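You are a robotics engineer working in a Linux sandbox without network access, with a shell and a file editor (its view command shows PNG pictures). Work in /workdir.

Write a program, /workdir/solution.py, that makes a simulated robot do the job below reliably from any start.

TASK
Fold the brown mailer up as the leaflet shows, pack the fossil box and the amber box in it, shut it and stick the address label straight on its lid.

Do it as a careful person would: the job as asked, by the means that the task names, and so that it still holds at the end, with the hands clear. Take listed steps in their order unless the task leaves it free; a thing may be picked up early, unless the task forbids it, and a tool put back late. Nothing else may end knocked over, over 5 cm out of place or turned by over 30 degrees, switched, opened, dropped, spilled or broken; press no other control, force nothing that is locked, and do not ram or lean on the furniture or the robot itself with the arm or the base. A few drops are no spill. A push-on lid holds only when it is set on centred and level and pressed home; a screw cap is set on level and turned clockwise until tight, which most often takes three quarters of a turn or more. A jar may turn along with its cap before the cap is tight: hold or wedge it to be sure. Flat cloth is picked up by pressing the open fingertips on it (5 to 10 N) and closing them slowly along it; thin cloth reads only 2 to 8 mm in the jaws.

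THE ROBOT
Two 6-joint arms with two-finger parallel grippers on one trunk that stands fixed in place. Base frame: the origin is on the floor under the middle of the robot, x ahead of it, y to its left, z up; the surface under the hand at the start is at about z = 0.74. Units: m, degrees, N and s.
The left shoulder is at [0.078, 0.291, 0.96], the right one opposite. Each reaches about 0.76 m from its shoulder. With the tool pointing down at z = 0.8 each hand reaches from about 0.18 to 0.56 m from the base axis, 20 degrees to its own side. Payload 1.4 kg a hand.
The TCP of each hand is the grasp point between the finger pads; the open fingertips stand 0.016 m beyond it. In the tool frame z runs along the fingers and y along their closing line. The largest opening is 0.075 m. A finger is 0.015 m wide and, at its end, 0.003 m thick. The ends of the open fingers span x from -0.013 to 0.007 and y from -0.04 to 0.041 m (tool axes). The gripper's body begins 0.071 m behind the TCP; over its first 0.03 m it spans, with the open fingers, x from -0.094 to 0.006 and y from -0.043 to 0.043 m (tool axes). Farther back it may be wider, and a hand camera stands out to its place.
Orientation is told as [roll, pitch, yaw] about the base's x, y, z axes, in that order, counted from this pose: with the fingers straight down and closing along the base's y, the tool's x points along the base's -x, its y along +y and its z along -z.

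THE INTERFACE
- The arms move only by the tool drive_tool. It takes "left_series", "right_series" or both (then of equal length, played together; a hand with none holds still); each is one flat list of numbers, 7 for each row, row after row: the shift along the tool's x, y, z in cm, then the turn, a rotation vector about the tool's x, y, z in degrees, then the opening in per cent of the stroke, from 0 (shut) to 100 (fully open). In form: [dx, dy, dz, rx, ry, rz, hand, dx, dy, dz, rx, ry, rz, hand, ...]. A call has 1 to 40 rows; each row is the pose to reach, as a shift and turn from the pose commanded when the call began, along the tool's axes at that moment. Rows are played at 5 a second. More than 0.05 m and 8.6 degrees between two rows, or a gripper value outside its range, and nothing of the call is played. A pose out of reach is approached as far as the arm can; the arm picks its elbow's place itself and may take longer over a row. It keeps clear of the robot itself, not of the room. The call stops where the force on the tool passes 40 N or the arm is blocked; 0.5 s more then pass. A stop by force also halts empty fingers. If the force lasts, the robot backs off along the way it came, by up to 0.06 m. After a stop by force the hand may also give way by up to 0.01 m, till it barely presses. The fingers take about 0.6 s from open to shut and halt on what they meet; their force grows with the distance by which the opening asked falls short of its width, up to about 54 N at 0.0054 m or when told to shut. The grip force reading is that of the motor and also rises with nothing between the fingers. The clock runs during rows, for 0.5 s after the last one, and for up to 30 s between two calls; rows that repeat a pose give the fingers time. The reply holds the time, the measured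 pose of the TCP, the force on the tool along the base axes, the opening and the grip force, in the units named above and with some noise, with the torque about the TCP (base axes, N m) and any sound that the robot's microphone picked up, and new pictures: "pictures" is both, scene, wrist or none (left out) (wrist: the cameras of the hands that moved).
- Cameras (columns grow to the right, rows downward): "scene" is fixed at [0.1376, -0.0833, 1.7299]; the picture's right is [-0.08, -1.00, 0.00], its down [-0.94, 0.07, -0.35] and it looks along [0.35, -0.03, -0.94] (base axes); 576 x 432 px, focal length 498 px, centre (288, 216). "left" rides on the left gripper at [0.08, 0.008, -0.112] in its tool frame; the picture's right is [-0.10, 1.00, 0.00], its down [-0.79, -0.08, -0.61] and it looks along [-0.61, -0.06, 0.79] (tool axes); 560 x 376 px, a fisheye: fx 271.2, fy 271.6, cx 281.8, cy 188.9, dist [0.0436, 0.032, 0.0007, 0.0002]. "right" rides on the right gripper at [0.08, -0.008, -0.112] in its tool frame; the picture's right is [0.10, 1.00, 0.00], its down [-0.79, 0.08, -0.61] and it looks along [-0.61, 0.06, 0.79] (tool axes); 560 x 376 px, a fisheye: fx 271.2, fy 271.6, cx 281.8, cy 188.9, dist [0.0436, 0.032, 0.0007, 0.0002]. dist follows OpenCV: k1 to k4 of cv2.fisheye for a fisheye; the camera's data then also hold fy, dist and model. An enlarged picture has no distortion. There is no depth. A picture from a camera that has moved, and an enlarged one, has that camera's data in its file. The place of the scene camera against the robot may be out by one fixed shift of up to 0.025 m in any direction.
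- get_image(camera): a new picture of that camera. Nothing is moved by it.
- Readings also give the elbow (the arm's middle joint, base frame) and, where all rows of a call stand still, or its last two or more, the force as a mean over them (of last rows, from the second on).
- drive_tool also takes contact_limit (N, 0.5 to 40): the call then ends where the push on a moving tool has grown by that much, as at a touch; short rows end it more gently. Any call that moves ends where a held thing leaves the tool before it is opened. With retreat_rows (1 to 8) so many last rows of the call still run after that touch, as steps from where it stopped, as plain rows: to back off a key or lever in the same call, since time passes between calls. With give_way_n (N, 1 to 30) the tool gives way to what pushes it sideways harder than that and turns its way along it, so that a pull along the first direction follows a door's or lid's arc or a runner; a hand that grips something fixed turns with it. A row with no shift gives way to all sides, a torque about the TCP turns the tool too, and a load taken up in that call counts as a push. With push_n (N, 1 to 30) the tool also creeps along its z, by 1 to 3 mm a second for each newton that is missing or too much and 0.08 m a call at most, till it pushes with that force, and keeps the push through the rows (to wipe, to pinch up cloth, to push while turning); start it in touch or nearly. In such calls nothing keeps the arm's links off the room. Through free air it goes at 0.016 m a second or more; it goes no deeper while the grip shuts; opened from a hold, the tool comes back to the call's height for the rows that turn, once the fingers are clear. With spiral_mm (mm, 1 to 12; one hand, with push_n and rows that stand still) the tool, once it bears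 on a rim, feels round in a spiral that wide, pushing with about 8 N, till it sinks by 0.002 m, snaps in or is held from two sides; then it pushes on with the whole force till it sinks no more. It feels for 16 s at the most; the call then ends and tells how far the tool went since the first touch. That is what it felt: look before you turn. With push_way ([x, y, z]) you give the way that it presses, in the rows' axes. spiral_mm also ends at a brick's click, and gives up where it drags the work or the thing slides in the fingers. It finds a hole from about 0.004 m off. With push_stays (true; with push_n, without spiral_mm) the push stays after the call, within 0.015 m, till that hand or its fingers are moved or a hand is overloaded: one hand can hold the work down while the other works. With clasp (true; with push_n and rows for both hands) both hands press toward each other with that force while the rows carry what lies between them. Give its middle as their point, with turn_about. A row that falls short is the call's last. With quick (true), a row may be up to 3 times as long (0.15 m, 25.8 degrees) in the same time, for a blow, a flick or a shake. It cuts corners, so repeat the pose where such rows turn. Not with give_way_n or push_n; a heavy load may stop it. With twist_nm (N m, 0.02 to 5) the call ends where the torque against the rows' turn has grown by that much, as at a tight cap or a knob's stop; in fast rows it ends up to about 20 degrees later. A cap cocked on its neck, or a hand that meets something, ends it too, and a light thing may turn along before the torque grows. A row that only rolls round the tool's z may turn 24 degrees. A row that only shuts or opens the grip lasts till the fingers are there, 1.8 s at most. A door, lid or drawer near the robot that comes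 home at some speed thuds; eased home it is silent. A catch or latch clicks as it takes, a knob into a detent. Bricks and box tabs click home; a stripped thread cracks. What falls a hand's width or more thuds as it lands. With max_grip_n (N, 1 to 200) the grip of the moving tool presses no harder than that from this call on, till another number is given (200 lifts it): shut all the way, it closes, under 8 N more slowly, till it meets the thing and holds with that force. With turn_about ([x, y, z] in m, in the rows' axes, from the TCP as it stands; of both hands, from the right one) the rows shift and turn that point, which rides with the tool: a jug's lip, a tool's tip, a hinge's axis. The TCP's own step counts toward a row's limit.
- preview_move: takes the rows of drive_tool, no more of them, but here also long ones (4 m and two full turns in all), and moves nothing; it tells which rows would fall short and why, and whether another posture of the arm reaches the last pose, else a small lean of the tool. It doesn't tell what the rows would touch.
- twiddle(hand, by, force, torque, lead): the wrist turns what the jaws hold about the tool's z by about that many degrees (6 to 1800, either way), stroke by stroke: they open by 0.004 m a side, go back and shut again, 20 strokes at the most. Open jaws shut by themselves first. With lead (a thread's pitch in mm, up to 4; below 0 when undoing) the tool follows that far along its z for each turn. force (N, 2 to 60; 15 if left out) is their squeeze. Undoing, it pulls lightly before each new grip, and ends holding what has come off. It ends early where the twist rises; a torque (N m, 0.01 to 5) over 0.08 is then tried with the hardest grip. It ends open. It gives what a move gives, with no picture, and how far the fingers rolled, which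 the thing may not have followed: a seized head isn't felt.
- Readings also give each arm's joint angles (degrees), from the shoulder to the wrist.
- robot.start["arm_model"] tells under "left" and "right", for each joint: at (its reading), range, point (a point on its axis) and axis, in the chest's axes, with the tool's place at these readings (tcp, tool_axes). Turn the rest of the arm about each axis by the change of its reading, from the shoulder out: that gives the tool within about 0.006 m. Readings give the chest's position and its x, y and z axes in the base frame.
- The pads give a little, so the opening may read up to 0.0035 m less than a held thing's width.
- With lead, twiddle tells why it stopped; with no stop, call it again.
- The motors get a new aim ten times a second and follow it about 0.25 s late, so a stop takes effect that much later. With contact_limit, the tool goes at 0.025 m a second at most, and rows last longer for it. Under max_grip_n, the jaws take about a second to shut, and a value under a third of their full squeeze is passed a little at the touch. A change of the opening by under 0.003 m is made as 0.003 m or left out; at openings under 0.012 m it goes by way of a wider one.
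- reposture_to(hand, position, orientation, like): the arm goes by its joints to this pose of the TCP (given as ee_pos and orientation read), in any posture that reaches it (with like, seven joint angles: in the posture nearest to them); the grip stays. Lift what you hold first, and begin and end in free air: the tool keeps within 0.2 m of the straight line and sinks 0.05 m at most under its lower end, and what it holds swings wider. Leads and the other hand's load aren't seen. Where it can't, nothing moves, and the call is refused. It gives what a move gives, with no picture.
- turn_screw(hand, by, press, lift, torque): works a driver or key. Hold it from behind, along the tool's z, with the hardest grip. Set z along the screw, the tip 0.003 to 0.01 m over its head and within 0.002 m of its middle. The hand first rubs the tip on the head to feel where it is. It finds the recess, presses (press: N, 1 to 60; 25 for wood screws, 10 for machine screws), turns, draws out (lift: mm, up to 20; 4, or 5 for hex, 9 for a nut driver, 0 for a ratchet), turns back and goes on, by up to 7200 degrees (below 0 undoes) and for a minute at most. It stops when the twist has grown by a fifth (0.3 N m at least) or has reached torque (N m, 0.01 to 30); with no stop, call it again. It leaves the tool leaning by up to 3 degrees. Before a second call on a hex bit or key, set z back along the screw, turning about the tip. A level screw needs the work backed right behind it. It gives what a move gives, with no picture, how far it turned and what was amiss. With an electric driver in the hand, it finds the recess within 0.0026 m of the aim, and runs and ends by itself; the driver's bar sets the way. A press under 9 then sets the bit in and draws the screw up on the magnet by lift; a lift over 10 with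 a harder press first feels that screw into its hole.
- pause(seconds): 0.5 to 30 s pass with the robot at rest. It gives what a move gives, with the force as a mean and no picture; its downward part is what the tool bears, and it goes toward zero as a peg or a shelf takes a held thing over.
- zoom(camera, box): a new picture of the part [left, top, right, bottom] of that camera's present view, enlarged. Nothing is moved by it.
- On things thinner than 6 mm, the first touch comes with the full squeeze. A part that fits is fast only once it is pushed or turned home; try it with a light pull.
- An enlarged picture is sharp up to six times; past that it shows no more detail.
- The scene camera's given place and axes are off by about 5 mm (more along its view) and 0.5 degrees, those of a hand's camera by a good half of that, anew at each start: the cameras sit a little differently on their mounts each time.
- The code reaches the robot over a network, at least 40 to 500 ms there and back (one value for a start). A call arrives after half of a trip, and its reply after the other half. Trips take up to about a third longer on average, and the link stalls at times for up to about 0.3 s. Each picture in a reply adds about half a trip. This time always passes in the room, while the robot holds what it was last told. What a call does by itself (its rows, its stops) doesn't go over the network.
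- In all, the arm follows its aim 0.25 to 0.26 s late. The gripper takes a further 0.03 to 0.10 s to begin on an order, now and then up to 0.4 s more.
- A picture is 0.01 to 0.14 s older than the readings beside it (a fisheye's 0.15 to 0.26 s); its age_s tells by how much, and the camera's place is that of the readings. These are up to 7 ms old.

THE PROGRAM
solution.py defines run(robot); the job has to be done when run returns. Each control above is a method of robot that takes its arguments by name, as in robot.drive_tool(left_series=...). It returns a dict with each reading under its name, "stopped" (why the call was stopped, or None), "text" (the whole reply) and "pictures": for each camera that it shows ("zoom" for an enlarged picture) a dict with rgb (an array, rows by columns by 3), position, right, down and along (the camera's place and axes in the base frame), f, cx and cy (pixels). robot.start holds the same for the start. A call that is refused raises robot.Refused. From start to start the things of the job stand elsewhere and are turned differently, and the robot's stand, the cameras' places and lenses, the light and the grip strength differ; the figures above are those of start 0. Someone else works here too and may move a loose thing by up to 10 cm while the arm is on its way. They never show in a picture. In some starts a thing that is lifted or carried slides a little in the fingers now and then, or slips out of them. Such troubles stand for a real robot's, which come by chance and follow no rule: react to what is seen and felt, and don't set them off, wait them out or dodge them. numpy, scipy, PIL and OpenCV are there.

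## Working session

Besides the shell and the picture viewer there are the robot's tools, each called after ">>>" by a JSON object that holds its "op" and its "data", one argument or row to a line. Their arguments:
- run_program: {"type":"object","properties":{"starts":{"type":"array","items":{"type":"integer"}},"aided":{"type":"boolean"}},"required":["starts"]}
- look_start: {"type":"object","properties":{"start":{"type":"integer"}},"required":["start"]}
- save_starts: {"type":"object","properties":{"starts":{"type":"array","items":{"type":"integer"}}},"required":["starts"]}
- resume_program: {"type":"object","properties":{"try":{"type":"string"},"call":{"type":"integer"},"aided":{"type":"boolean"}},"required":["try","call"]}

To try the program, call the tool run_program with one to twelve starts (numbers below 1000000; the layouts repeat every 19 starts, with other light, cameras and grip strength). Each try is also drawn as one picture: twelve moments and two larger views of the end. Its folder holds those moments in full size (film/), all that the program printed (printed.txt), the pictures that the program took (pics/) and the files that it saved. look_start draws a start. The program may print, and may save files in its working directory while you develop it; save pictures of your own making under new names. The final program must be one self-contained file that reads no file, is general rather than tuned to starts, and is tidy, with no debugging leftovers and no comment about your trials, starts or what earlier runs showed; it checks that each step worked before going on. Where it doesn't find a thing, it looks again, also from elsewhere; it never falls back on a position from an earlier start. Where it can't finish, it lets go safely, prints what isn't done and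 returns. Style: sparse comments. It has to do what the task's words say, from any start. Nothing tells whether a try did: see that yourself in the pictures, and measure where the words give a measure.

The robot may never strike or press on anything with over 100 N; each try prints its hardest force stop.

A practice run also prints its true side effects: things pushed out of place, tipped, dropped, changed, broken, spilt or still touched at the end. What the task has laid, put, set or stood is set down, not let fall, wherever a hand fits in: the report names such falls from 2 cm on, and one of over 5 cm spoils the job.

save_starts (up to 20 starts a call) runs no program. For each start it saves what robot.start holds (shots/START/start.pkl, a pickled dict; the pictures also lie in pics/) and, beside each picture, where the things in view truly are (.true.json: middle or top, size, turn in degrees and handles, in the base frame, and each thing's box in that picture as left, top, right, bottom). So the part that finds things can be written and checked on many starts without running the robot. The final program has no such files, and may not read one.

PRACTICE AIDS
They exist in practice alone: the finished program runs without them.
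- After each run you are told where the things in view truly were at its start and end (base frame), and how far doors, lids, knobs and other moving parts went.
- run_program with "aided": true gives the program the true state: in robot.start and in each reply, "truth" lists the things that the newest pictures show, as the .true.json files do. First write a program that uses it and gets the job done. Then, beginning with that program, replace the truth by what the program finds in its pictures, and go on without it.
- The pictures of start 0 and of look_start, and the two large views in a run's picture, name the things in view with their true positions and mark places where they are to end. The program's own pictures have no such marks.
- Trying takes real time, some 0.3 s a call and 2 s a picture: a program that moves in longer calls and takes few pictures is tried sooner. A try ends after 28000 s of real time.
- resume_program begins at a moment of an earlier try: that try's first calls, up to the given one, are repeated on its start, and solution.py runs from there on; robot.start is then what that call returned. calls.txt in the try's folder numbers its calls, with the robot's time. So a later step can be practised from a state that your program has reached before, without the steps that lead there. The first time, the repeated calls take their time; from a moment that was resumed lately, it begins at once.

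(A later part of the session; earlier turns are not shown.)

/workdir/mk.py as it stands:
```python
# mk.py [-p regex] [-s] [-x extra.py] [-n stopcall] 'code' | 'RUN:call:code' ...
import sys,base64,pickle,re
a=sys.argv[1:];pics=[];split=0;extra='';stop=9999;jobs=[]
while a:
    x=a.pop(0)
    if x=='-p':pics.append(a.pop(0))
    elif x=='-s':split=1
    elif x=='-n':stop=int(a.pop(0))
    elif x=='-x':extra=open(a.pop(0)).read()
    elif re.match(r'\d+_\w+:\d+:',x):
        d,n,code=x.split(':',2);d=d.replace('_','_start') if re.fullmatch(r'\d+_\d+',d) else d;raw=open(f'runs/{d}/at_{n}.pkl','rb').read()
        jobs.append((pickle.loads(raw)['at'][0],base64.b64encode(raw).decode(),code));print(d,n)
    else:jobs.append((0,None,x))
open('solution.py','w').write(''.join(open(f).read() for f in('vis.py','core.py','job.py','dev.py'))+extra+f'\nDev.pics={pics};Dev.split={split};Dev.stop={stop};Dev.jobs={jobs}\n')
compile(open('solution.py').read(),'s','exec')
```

>>> {"op": "resume_program", "data": {
  "try": "105_start2023",
  "call": 470,
  "aided": true
}}

```text
start 2023: the program ran to its end; ended at 1418 s after 7 calls; force stops 0; side effects: swap label is still touched; picture: runs/110_start2023/film.png
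truly, at the start (base frame, m): brown mailer middle [0.462, 0.128, 0.741], turned -85.0 degrees; fossil box middle [0.604, 0.326, 0.753], turned -169.0 degrees; brown mailer inside top [0.466, 0.129, 0.743], turned -85.0 degrees; amber box middle [0.586, 0.42, 0.753], turned -169.0 degrees; address label middle [0.502, -0.253, 0.815], turned -50.0 degrees; brown mailer right front ear middle [0.388, 0.016, 0.741], turned to -0.0 degrees (shut 90.0, open 0.0); brown mailer front wall middle [0.379, 0.122, 0.741], turned to 0.0 degrees (shut 90.0, open 0.0); brown mailer right wall top middle [0.474, -0.019, 0.741], turned to 0.0 degrees (shut 90.0, open 0.0); brown mailer right inner wall middle [0.476, -0.052, 0.741], turned to 0.0 degrees (shut 90.0, open 0.0); brown mailer right outer wall middle [0.471, 0.013, 0.741], turned to -0.0 degrees (shut 90.0, open 0.0); brown mailer left inner wall middle [0.447, 0.308, 0.741], turned to 0.0 degrees (shut 90.0, open 0.0); label feeder middle [0.537, -0.224, 0.777], turned -50.0 degrees; brown mailer right back ear middle [0.552, 0.029, 0.741], turned to 0.0 degrees (shut 90.0, open 0.0); brown mailer left front ear middle [0.371, 0.228, 0.741], turned to -0.0 degrees (shut 90.0, open 0.0); brown mailer left wall top middle [0.45, 0.276, 0.741], turned to 0.0 degrees (shut 90.0, open 0.0); brown mailer back wall middle [0.545, 0.135, 0.741], turned to -0.0 degrees (shut 90.0, open 0.0)
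truly, at the end (base frame, m): brown mailer middle [0.427, 0.05, 0.741], turned -60.0 degrees; brown mailer inside top [0.43, 0.052, 0.743], turned -60.0 degrees; address label middle [0.502, -0.25, 0.91], turned -50.0 degrees; label feeder middle [0.537, -0.224, 0.777], turned -50.0 degrees; brown mailer right wall top middle [0.468, -0.021, 0.801], turned to 81.5 degrees (shut 90.0, open 0.0); brown mailer right front ear middle [0.441, -0.036, 0.77], turned to 89.8 degrees (shut 90.0, open 0.0); brown mailer right outer wall middle [0.469, -0.024, 0.771], turned to 89.6 degrees (shut 90.0, open 0.0); brown mailer right inner wall middle [0.466, -0.018, 0.773], turned to 97.7 degrees (shut 90.0, open 0.0); brown mailer right lid wing middle [0.463, -0.012, 0.777], turned to 94.6 degrees (shut 90.0, open 0.0); yellow t-shirt middle [0.706, -0.475, 0.785], its own corners (two of the hem, then the upper outer ends) [[0.704, -0.538, 0.747], [0.701, -0.486, 0.746], [0.802, -0.419, 0.746], [0.623, -0.524, 0.746]], the middle of its top edge [0.73, -0.422, 0.761], 16% lying open; brown mailer front wall middle [0.38, 0.024, 0.771], turned to 89.3 degrees (shut 90.0, open 0.0); brown mailer lid middle [0.427, 0.051, 0.798], turned to 91.2 degrees (shut 90.0, open 0.0); washing trug middle [0.71, -0.477, 0.775], turned -90.0 degrees; brown mailer back wall middle [0.473, 0.077, 0.771], turned to 91.1 degrees (shut 90.0, open 0.0); brown mailer left lid wing middle [0.391, 0.114, 0.777], turned to 93.5 degrees (shut 90.0, open 0.0); brown mailer left wall top middle [0.386, 0.122, 0.801], turned to 80.6 degrees (shut 90.0, open 0.0)
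truly, parts that move: brown mailer right front ear turns from 90 (shut) to 0 (open) degrees: -0 at the start, -0 to 89.8 on the way, 89.8 at the end; brown mailer front wall turns from 90 (shut) to 0 (open) degrees: 0 at the start, 0 to 89.3 on the way, 89.3 at the end; brown mailer right wall top turns from 90 (shut) to 0 (open) degrees: 0 at the start, 0 to 81.5 on the way, 81.5 at the end; brown mailer right inner wall turns from 90 (shut) to 0 (open) degrees: 0 at the start, 0 to 97.7 on the way, 97.7 at the end; brown mailer right outer wall turns from 90 (shut) to 0 (open) degrees: -0 at the start, -0 to 89.6 on the way, 89.6 at the end; brown mailer left inner wall turns from 90 (shut) to 0 (open) degrees: 0 at the start, 0 to 0 on the way, 0 at the end; brown mailer right back ear turns from 90 (shut) to 0 (open) degrees: 0 at the start, 0 to 0 on the way, 0 at the end; brown mailer left front ear turns from 90 (shut) to 0 (open) degrees: -0 at the start, -0 to -0 on the way, -0 at the end
```

```bash
cd /workdir; d=$(ls -d runs/*_start2023 | tail -1); echo $d; grep -v "^truth\|^left_\|^chest" $d/log.txt | cut -c1-220 | tail -9
```

```text
runs/110_start2023
* 165 MOVED address label [2. 2. 6.]
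   165 pinch<<module> r [ 281. -289.   80.] err [ 1.7 -0.9  0.4] F [-0.2  0.4 -0.2] w 0.1
w 0.1 tip [-20.3  -1.9   5.9] wanted [-22.    0.    5.5]
pinched [('address label', [0.504, -0.251, 0.823], -50.0), ('label feeder', [0.537, -0.224, 0.777], -50.0)]
* 167 MOVED address label [-1.  1. 87.]
   167 pinch<<module> r [ 283. -284.  176.] err [ 0.2 -0.5 -0.5] F [-0.   0.2  0. ] w 0.1
peeled [('address label', [0.502, -0.25, 0.91], -50.0), ('label feeder', [0.537, -0.224, 0.777], -50.0)]
* ALL DONE 168 1417.3
* truth topR=82 earFR=90 outerR=90 innerR=98 wingR=95 front=89 lid=91 back=91 wingL=94 topL=81
```

```bash
cd /workdir && python3 mk.py -x tmp/x105.py '107_2023:162:pinch(b,d=(6,0,-3))'
```

```text
107_start2023 162
```

>>> {"op": "resume_program", "data": {
  "try": "105_start2023",
  "call": 470,
  "aided": true
}}

```text
start 2023: the program ran to its end; ended at 1418 s after 7 calls; force stops 0; side effects: swap label is still touched; picture: runs/111_start2023/film.png
truly, at the start (base frame, m): brown mailer middle [0.462, 0.128, 0.741], turned -85.0 degrees; fossil box middle [0.604, 0.326, 0.753], turned -169.0 degrees; brown mailer inside top [0.466, 0.129, 0.743], turned -85.0 degrees; amber box middle [0.586, 0.42, 0.753], turned -169.0 degrees; address label middle [0.502, -0.253, 0.815], turned -50.0 degrees; brown mailer right front ear middle [0.388, 0.016, 0.741], turned to -0.0 degrees (shut 90.0, open 0.0); brown mailer front wall middle [0.379, 0.122, 0.741], turned to 0.0 degrees (shut 90.0, open 0.0); brown mailer right wall top middle [0.474, -0.019, 0.741], turned to 0.0 degrees (shut 90.0, open 0.0); brown mailer right inner wall middle [0.476, -0.052, 0.741], turned to 0.0 degrees (shut 90.0, open 0.0); brown mailer right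 outer wall middle [0.471, 0.013, 0.741], turned to -0.0 degrees (shut 90.0, open 0.0); brown mailer left inner wall middle [0.447, 0.308, 0.741], turned to 0.0 degrees (shut 90.0, open 0.0); label feeder middle [0.537, -0.224, 0.777], turned -50.0 degrees; brown mailer right back ear middle [0.552, 0.029, 0.741], turned to 0.0 degrees (shut 90.0, open 0.0); brown mailer left front ear middle [0.371, 0.228, 0.741], turned to -0.0 degrees (shut 90.0, open 0.0); brown mailer left wall top middle [0.45, 0.276, 0.741], turned to 0.0 degrees (shut 90.0, open 0.0); brown mailer back wall middle [0.545, 0.135, 0.741], turned to -0.0 degrees (shut 90.0, open 0.0)
truly, at the end (base frame, m): brown mailer middle [0.427, 0.05, 0.741], turned -60.0 degrees; brown mailer inside top [0.43, 0.052, 0.743], turned -60.0 degrees; address label middle [0.51, -0.245, 0.905], turned -55.0 degrees; label feeder middle [0.537, -0.224, 0.777], turned -50.0 degrees; brown mailer right wall top middle [0.468, -0.021, 0.801], turned to 81.5 degrees (shut 90.0, open 0.0); brown mailer right front ear middle [0.441, -0.036, 0.77], turned to 89.8 degrees (shut 90.0, open 0.0); brown mailer right outer wall middle [0.469, -0.024, 0.771], turned to 89.6 degrees (shut 90.0, open 0.0); brown mailer right inner wall middle [0.466, -0.018, 0.773], turned to 97.7 degrees (shut 90.0, open 0.0); brown mailer right lid wing middle [0.463, -0.012, 0.777], turned to 94.6 degrees (shut 90.0, open 0.0); yellow t-shirt middle [0.706, -0.475, 0.785], its own corners (two of the hem, then the upper outer ends) [[0.704, -0.538, 0.747], [0.701, -0.486, 0.746], [0.802, -0.419, 0.746], [0.623, -0.524, 0.746]], the middle of its top edge [0.73, -0.422, 0.761], 16% lying open; brown mailer front wall middle [0.38, 0.024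, 0.771], turned to 89.3 degrees (shut 90.0, open 0.0); brown mailer lid middle [0.427, 0.051, 0.798], turned to 91.2 degrees (shut 90.0, open 0.0); washing trug middle [0.71, -0.477, 0.775], turned -90.0 degrees; brown mailer back wall middle [0.473, 0.077, 0.771], turned to 91.1 degrees (shut 90.0, open 0.0); brown mailer left lid wing middle [0.391, 0.114, 0.777], turned to 93.5 degrees (shut 90.0, open 0.0); brown mailer left wall top middle [0.386, 0.122, 0.801], turned to 80.6 degrees (shut 90.0, open 0.0)
truly, parts that move: brown mailer right front ear turns from 90 (shut) to 0 (open) degrees: -0 at the start, -0 to 89.8 on the way, 89.8 at the end; brown mailer front wall turns from 90 (shut) to 0 (open) degrees: 0 at the start, 0 to 89.3 on the way, 89.3 at the end; brown mailer right wall top turns from 90 (shut) to 0 (open) degrees: 0 at the start, 0 to 81.5 on the way, 81.5 at the end; brown mailer right inner wall turns from 90 (shut) to 0 (open) degrees: 0 at the start, 0 to 97.7 on the way, 97.7 at the end; brown mailer right outer wall turns from 90 (shut) to 0 (open) degrees: -0 at the start, -0 to 89.6 on the way, 89.6 at the end; brown mailer left inner wall turns from 90 (shut) to 0 (open) degrees: 0 at the start, 0 to 0 on the way, 0 at the end; brown mailer right back ear turns from 90 (shut) to 0 (open) degrees: 0 at the start, 0 to 0 on the way, 0 at the end; brown mailer left front ear turns from 90 (shut) to 0 (open) degrees: -0 at the start, -0 to -0 on the way, -0 at the end
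```

```bash
cd /workdir; d=$(ls -d runs/*_start2023 | tail -1); echo $d; grep -v "^truth\|^left_\|^chest" $d/log.txt | cut -c1-220 | tail -9; sed -n '335,430p' job.py
```

```text
runs/111_start2023
* 165 MOVED address label [10.  9.  5.]
   165 pinch<<module> r [ 283. -285.   78.] err [1.2 0.9 3.4] F [ 0.1  0.2 -0.8] w 0.1
w 0.1 tip [-14.8  -0.9   5.9] wanted [-22.    0.    5.5]
pinched [('address label', [0.512, -0.244, 0.822], -55.0), ('label feeder', [0.537, -0.224, 0.777], -50.0)]
* 167 MOVED address label [-2. -1. 82.]
   167 pinch<<module> r [ 284. -280.  172.] err [ 0.1 -1.  -0. ] F [ 0.2  0.7 -0.3] w 0.1
peeled [('address label', [0.51, -0.245, 0.904], -55.0), ('label feeder', [0.537, -0.224, 0.777], -50.0)]
* ALL DONE 168 1416.8
* truth topR=82 earFR=90 outerR=90 innerR=98 wingR=95 front=89 lid=91 back=91 wingL=94 topL=81
    if b.now(LEFT).p[2]>60:b.move(LEFT,at(40))
    b.move(LEFT,at(9)+at(5,F=2),step=12);b.put_back=b.A[LEFT].goal;b.move(LEFT,at(4,g=0,F=2),hold=4,max_grip_n=14);held()
    b.carrying.add(LEFT);b.move(LEFT,at(25,g=0),step=12);held();b.move(LEFT,at(85,190,g=0))
def put_box(b,thing=FOSSIL,Y=-28):
    """Sets the held box down in the mailer; tells whether it is then seen there."""
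    width=SIZE[thing][1];held=partial(b.check_pinch,LEFT,width-6,width+4);at=lambda X,z,*grip:box_grip((X,Y,z),*grip);outside=box_grip((-45,170,185))
    b.swing(LEFT,outside);held();b.move(LEFT,at(-20,90),free=1);held();sight(b,LEFT)
    b.move(LEFT,[at(-5,55),at(-3,12)],step=12);held();b.move(LEFT,at(-3,6,0,2),step=4,hold=2);b.carrying.clear();b.move(LEFT,at(-3,6,width+5,1),hold=6)
    b.move(LEFT,[box_grip(p,width+5) for p in((-5,Y*.85,40),(-25,Y*.7,90))],step=15,max_grip_n=200)
    b.expect_thing(*app(b.M,(3,Y,0))[:2],b.x[2],TABLE+CARD);seen=b.look(LEFT,thing);b.move(LEFT,outside.but(g=width+5),step=15);b.aside();return seen
def make_way(b):
    """Brings the mailer to where the hand gets into it, and past it to the boxes."""
    waiting=[thing for thing in(FOSSIL,AMBER) if thing in b.places and not in_mailer(b,thing)]
    b.reserved=[app(b.M@w.T(),HULL) for thing in waiting for w in over_box(b,b.places[thing],*best_grip(b,thing))]
    settle(b,[partial(put_box,Y=Y) for Y in(-28,31)],enough=14);b.reserved=[]
    free_hands(b)
def pack(b,thing,Y):
    """Puts a box into the mailer, and tells how far to the left it lies there."""
    def step():
        if not b.carrying:
            make_way(b);find(b,thing)
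            if in_mailer(b,thing):return
            make_way(b);take_box(b,thing)
        seen=put_box(b,thing,Y);b.places[thing]=b.place(thing)
        if not seen:
            '# The walls may hide it; it is only fetched again if it shows outside.'
            with suppress(Trouble):find(b,thing)
    attempt(b,f'packing the {thing}',step,lambda:in_mailer(b,thing),5);return(inv(b.M)@b.places.pop(thing))[1,3]
'# Shutting the lid'
def fold_wing(b,h):
    take_front(b,-h);lid=table((0,0),(14,10),(60,8),(90,2),(160,-4))
    turn_ear(b,h,'wing',lambda a:lid(a)[0],table((0,15,12,-45),(45,15,15,-45),(90,0,42,-40),(160,-10,56,-27)),40,121,160,80,.5)
def bend_tuck(b,h,top=76,lean=42):
    take_front(b,-h);upright=fold({'back':90})['tuck']
    def at(a,g=0,out=0,M=0):
        w=W(h,app(upright,[244+out*np.cos(rad(lean)),48+out*np.sin(rad(lean)),CARD/2]),(-90,lean,0),g)
        return w.moved(fold({**b.ang,'tuck':a})['tuck']@inv(upright)).but(F=(M/103,0,0))
    a0=b.ang['tuck'];b.swing(h,[at(a0,44,70).but([-40,h*70,0]),at(a0,44,50)]);sight(b,h);b.move(h,at(a0,44),step=12,free=1);b.move(h,at(a0),hold=3);b.check_pinch(h);rest=.6*(top-10);b.expect(12,tuck=rest)
    b.move(h,[at(a,M=170) for a in np.linspace(max(a0,14),top,4)]);b.wait(6)
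    b.move(h,[at(rest),at(rest,30),at(rest,30,50)],step=15);b.expect(3,lid=0);b.look(h);b.aside(h);b.survey()
def on_corner(h,p,tilt,g,side,F=(0,0,0)):
    w=W(h,p,(-90,25,0),g,side,F);R=Ry(-tilt)@w.R;return w.but(-2.5*R[:,2],R=R)
def corner(b,lid,tuck,off=0,Y=24,r=35):
    """A point on the tuck flap and one on the lid, on either side of their crease, and the two hinges."""
    T=fold({**b.ang,'lid':lid,'tuck':tuck});return app(T['tuck'],[216+r,Y,-off]),app(T['lid'],[216-r,Y,0]),app(T['lid'],[(112.9,Y,0),(216,Y,0)])
def lead_in(b,h,last=68):
    """Grips the corner of lid and tuck flap, and leads the flap in behind the front wall."""
    def press(lid,tuck,tilt,g,moments=(0,0),off=0):
        p,_,hinges=corner(b,lid,tuck,off);Fx,Fz=np.linalg.solve(np.cross([0,-1,0],p-hinges)[:,::2],moments);return on_corner(h,p,tilt,g,-1,(Fx,0,Fz))
    def grip(lid):
        front,rear,hinges=corner(b,lid,118);p=(front+rear)/2;d=rear-front;x,_,z=hinges[0]-p;down=min(4.5,200/x)
        return on_corner(h,p,np.degrees(np.arctan2(d[2],d[0])),norm(d),0,((200-down*x)/z,0,-down))
    ahead,moment,tilt=table((15,12,170,0),(48,4,40,30))(b.ang['lid']);clear=lambda off:press(b.ang['lid'],b.ang['tuck'],tilt,66,off=off)
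    b.swing(h,[clear(12).but([-30,h*130,30]),clear(12).but(UP*30)]);b.expect(4,lid=b.ang['lid']);sight(b,h);b.move(h,clear(10),step=15,free=1)
    a0=b.ang['tuck'];lid=min(b.ang['lid']+ahead,53);first=[clear(0),press(lid,a0+10,tilt,66,(moment,45))]
    bend=[press(lid,a,tilt+(60-a)/3,66-(a-60)/5,(moment,165*min(1,(a-a0)/(.8*a0+10)))) for a in np.linspace(a0+25,110,4)];b.move(h,first+bend,step=6,hold=2)
    b.move(h,grip(lid),step=7,hold=3);b.expect(6,tuck=74)
    if b.error(h)[2]>12:raise Trouble('the tuck flap does not fold')
    b.move(h,[grip(a) for a in np.linspace(lid,last,5)[1:]],step=7);b.expect(10,lid=max(lid-5,15))
    if b.error(h)[2]>18:b.move(h,[grip(40),grip(22)],step=10);raise Trouble('the lid does not go down')
    if b.error(h)@(.5,0,1)>1:b.move(h,grip(last).but(F=b.force(h)*[1,0,1]),hold=2)
def reopen(b,h):
    """Lifts a half shut lid by the edge of its tuck flap, which lies outside the front wall."""
    def at(lid,off=0,F=0):
        edge,_,hinges=corner(b,lid,b.ang['tuck'],r=52.4);x,_,z=edge-hinges[0]
        return on_corner(h,edge+[7-off,0,-10],35,75,-1,unit(np.array([z+30,0,-x]))*F)
    lid=b.ang['lid'];b.swing(h,at(lid,16).but([-10,0,60]));sight(b,h);lid=b.ang['lid'];b.move(h,at(lid,16),step=10,free=1);b.expect(10,lid=25)
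    b.move(h,[at(lid,0,.5)]+[at(a,0,2) for a in np.linspace(lid-10,10,5)],step=8);b.wait(10)
    b.move(h,[at(25,0,1),at(42),at(42,20),at(42,20).but([-10,0,50])],step=10);b.expect(6,tuck=60);b.look(h);b.aside(h);b.survey()
def steady(b,h):
    """Holds the mailer down by a fingertip on its side wall."""
    press_down(b,h,'side wall',(-20,83,LID+1),(0,15,-38),14,0,(0,-1.5),1)
    if b.error(h)[2]<-11:raise Trouble('the finger slips off the side wall')
def shut(b,h):
    """Leads the tuck flap in, unless it is in already, and presses the lid down."""
    home=lambda lid,tilt,g,F:on_corner(h,corner(b,lid,90)[1],tilt,g,1,(0,0,-F))
    if b.ang['lid']<55 or b.ang['tuck']<84:steady(b,-h)
    try:
        if b.ang['lid']>40 and b.ang['tuck']<84:reopen(b,h)
        if b.ang['lid']<55:lead_in(b,h)
        else:b.swing(h,home(55,14,46,0))
        b.move(h,[home(70,16,44,5),home(73,9,58,5),home(81,4,64,5),home(90,0,66,6)],step=7)
        if b.error(h)[2]>20:raise Trouble('the lid does not go down')
        b.move(h,home(90,0,66,14),hold=5);b.wait(10);b.expect(10,lid=90-np.clip(b.error(h)[2],0,50));b.expect(3,tuck=88)
    finally:
        w=b.now(h).slack().but(g=66);b.move(h,[w.but(UP*5),w.but(UP*max(205-w.p[2],5))],step=20);b.aside(h)
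        if -h in b.holding:lift_off(b,-h,30);b.aside(-h)
def lid_is_shut(b):
    """Tells whether the scene camera's picture fits a shut lid, and no better an open one."""
    share=find_mailer(b);kept=b.x.copy(),b.P.copy()
    if share<.42:
        b.expect(10,lid=15,tuck=74)
        if find_mailer(b)>share+.08:return False
        b.x[:],b.P=kept
    return share>0 and b.ang['lid']>84
'# The label'
```

```bash
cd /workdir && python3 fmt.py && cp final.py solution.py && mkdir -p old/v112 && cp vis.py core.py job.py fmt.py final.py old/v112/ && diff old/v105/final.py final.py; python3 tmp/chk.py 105
```

```text
lines 3059 long [] 
unknown set()
foreign keywords arms axis borderMode borderType box carrying cov default degrees earB earBL earBR earF holding indexing keepdims like max_grip_n mode order orientation position prepend rcond returnPoints return_index wing wingL wingR | short F R X Y p r
foreign attributes Refused add all any append argmax as_euler as_matrix as_rotvec astype copy count discard drive_tool findall from_euler from_matrix get get_image hand hinge items join max mean min moment panel pause pop random ravel reposture_to reshape rig round shape standard_normal start sum tolist transpose update values zoom
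never read set()
471c471
<         for a in np.arange(max(-36, middle - 4 * sd), min(175, middle + 4 * sd), step)
---
>         for a in np.arange(max(-54, middle - 4 * sd), min(175, middle + 4 * sd), step)
1154c1154
<     def fit(self, cam, C, Jc, loose, thing):
---
>     def fit(self, cam, C, Jc, loose, thing, sway=5):
1161c1161
<         extra = np.r_[[25.0] * 6, np.zeros(n - 6)]
---
>         extra = np.r_[5, 5, 5, sway, sway, 5, np.zeros(n - 6)]**2
1223c1223
<         return self.fit(cam, C, J, loose, thing)
---
>         return self.fit(cam, C, J, loose, thing, 1.5 if self.holding else 5)
2129,2130c2129,2130
<     for k in range(7):
<         rig.expect(5, back=max(138, reached))
---
>     for k in range(4):
>         rig.expect(5, back=max(138 + 2.5 * k, reached))
```

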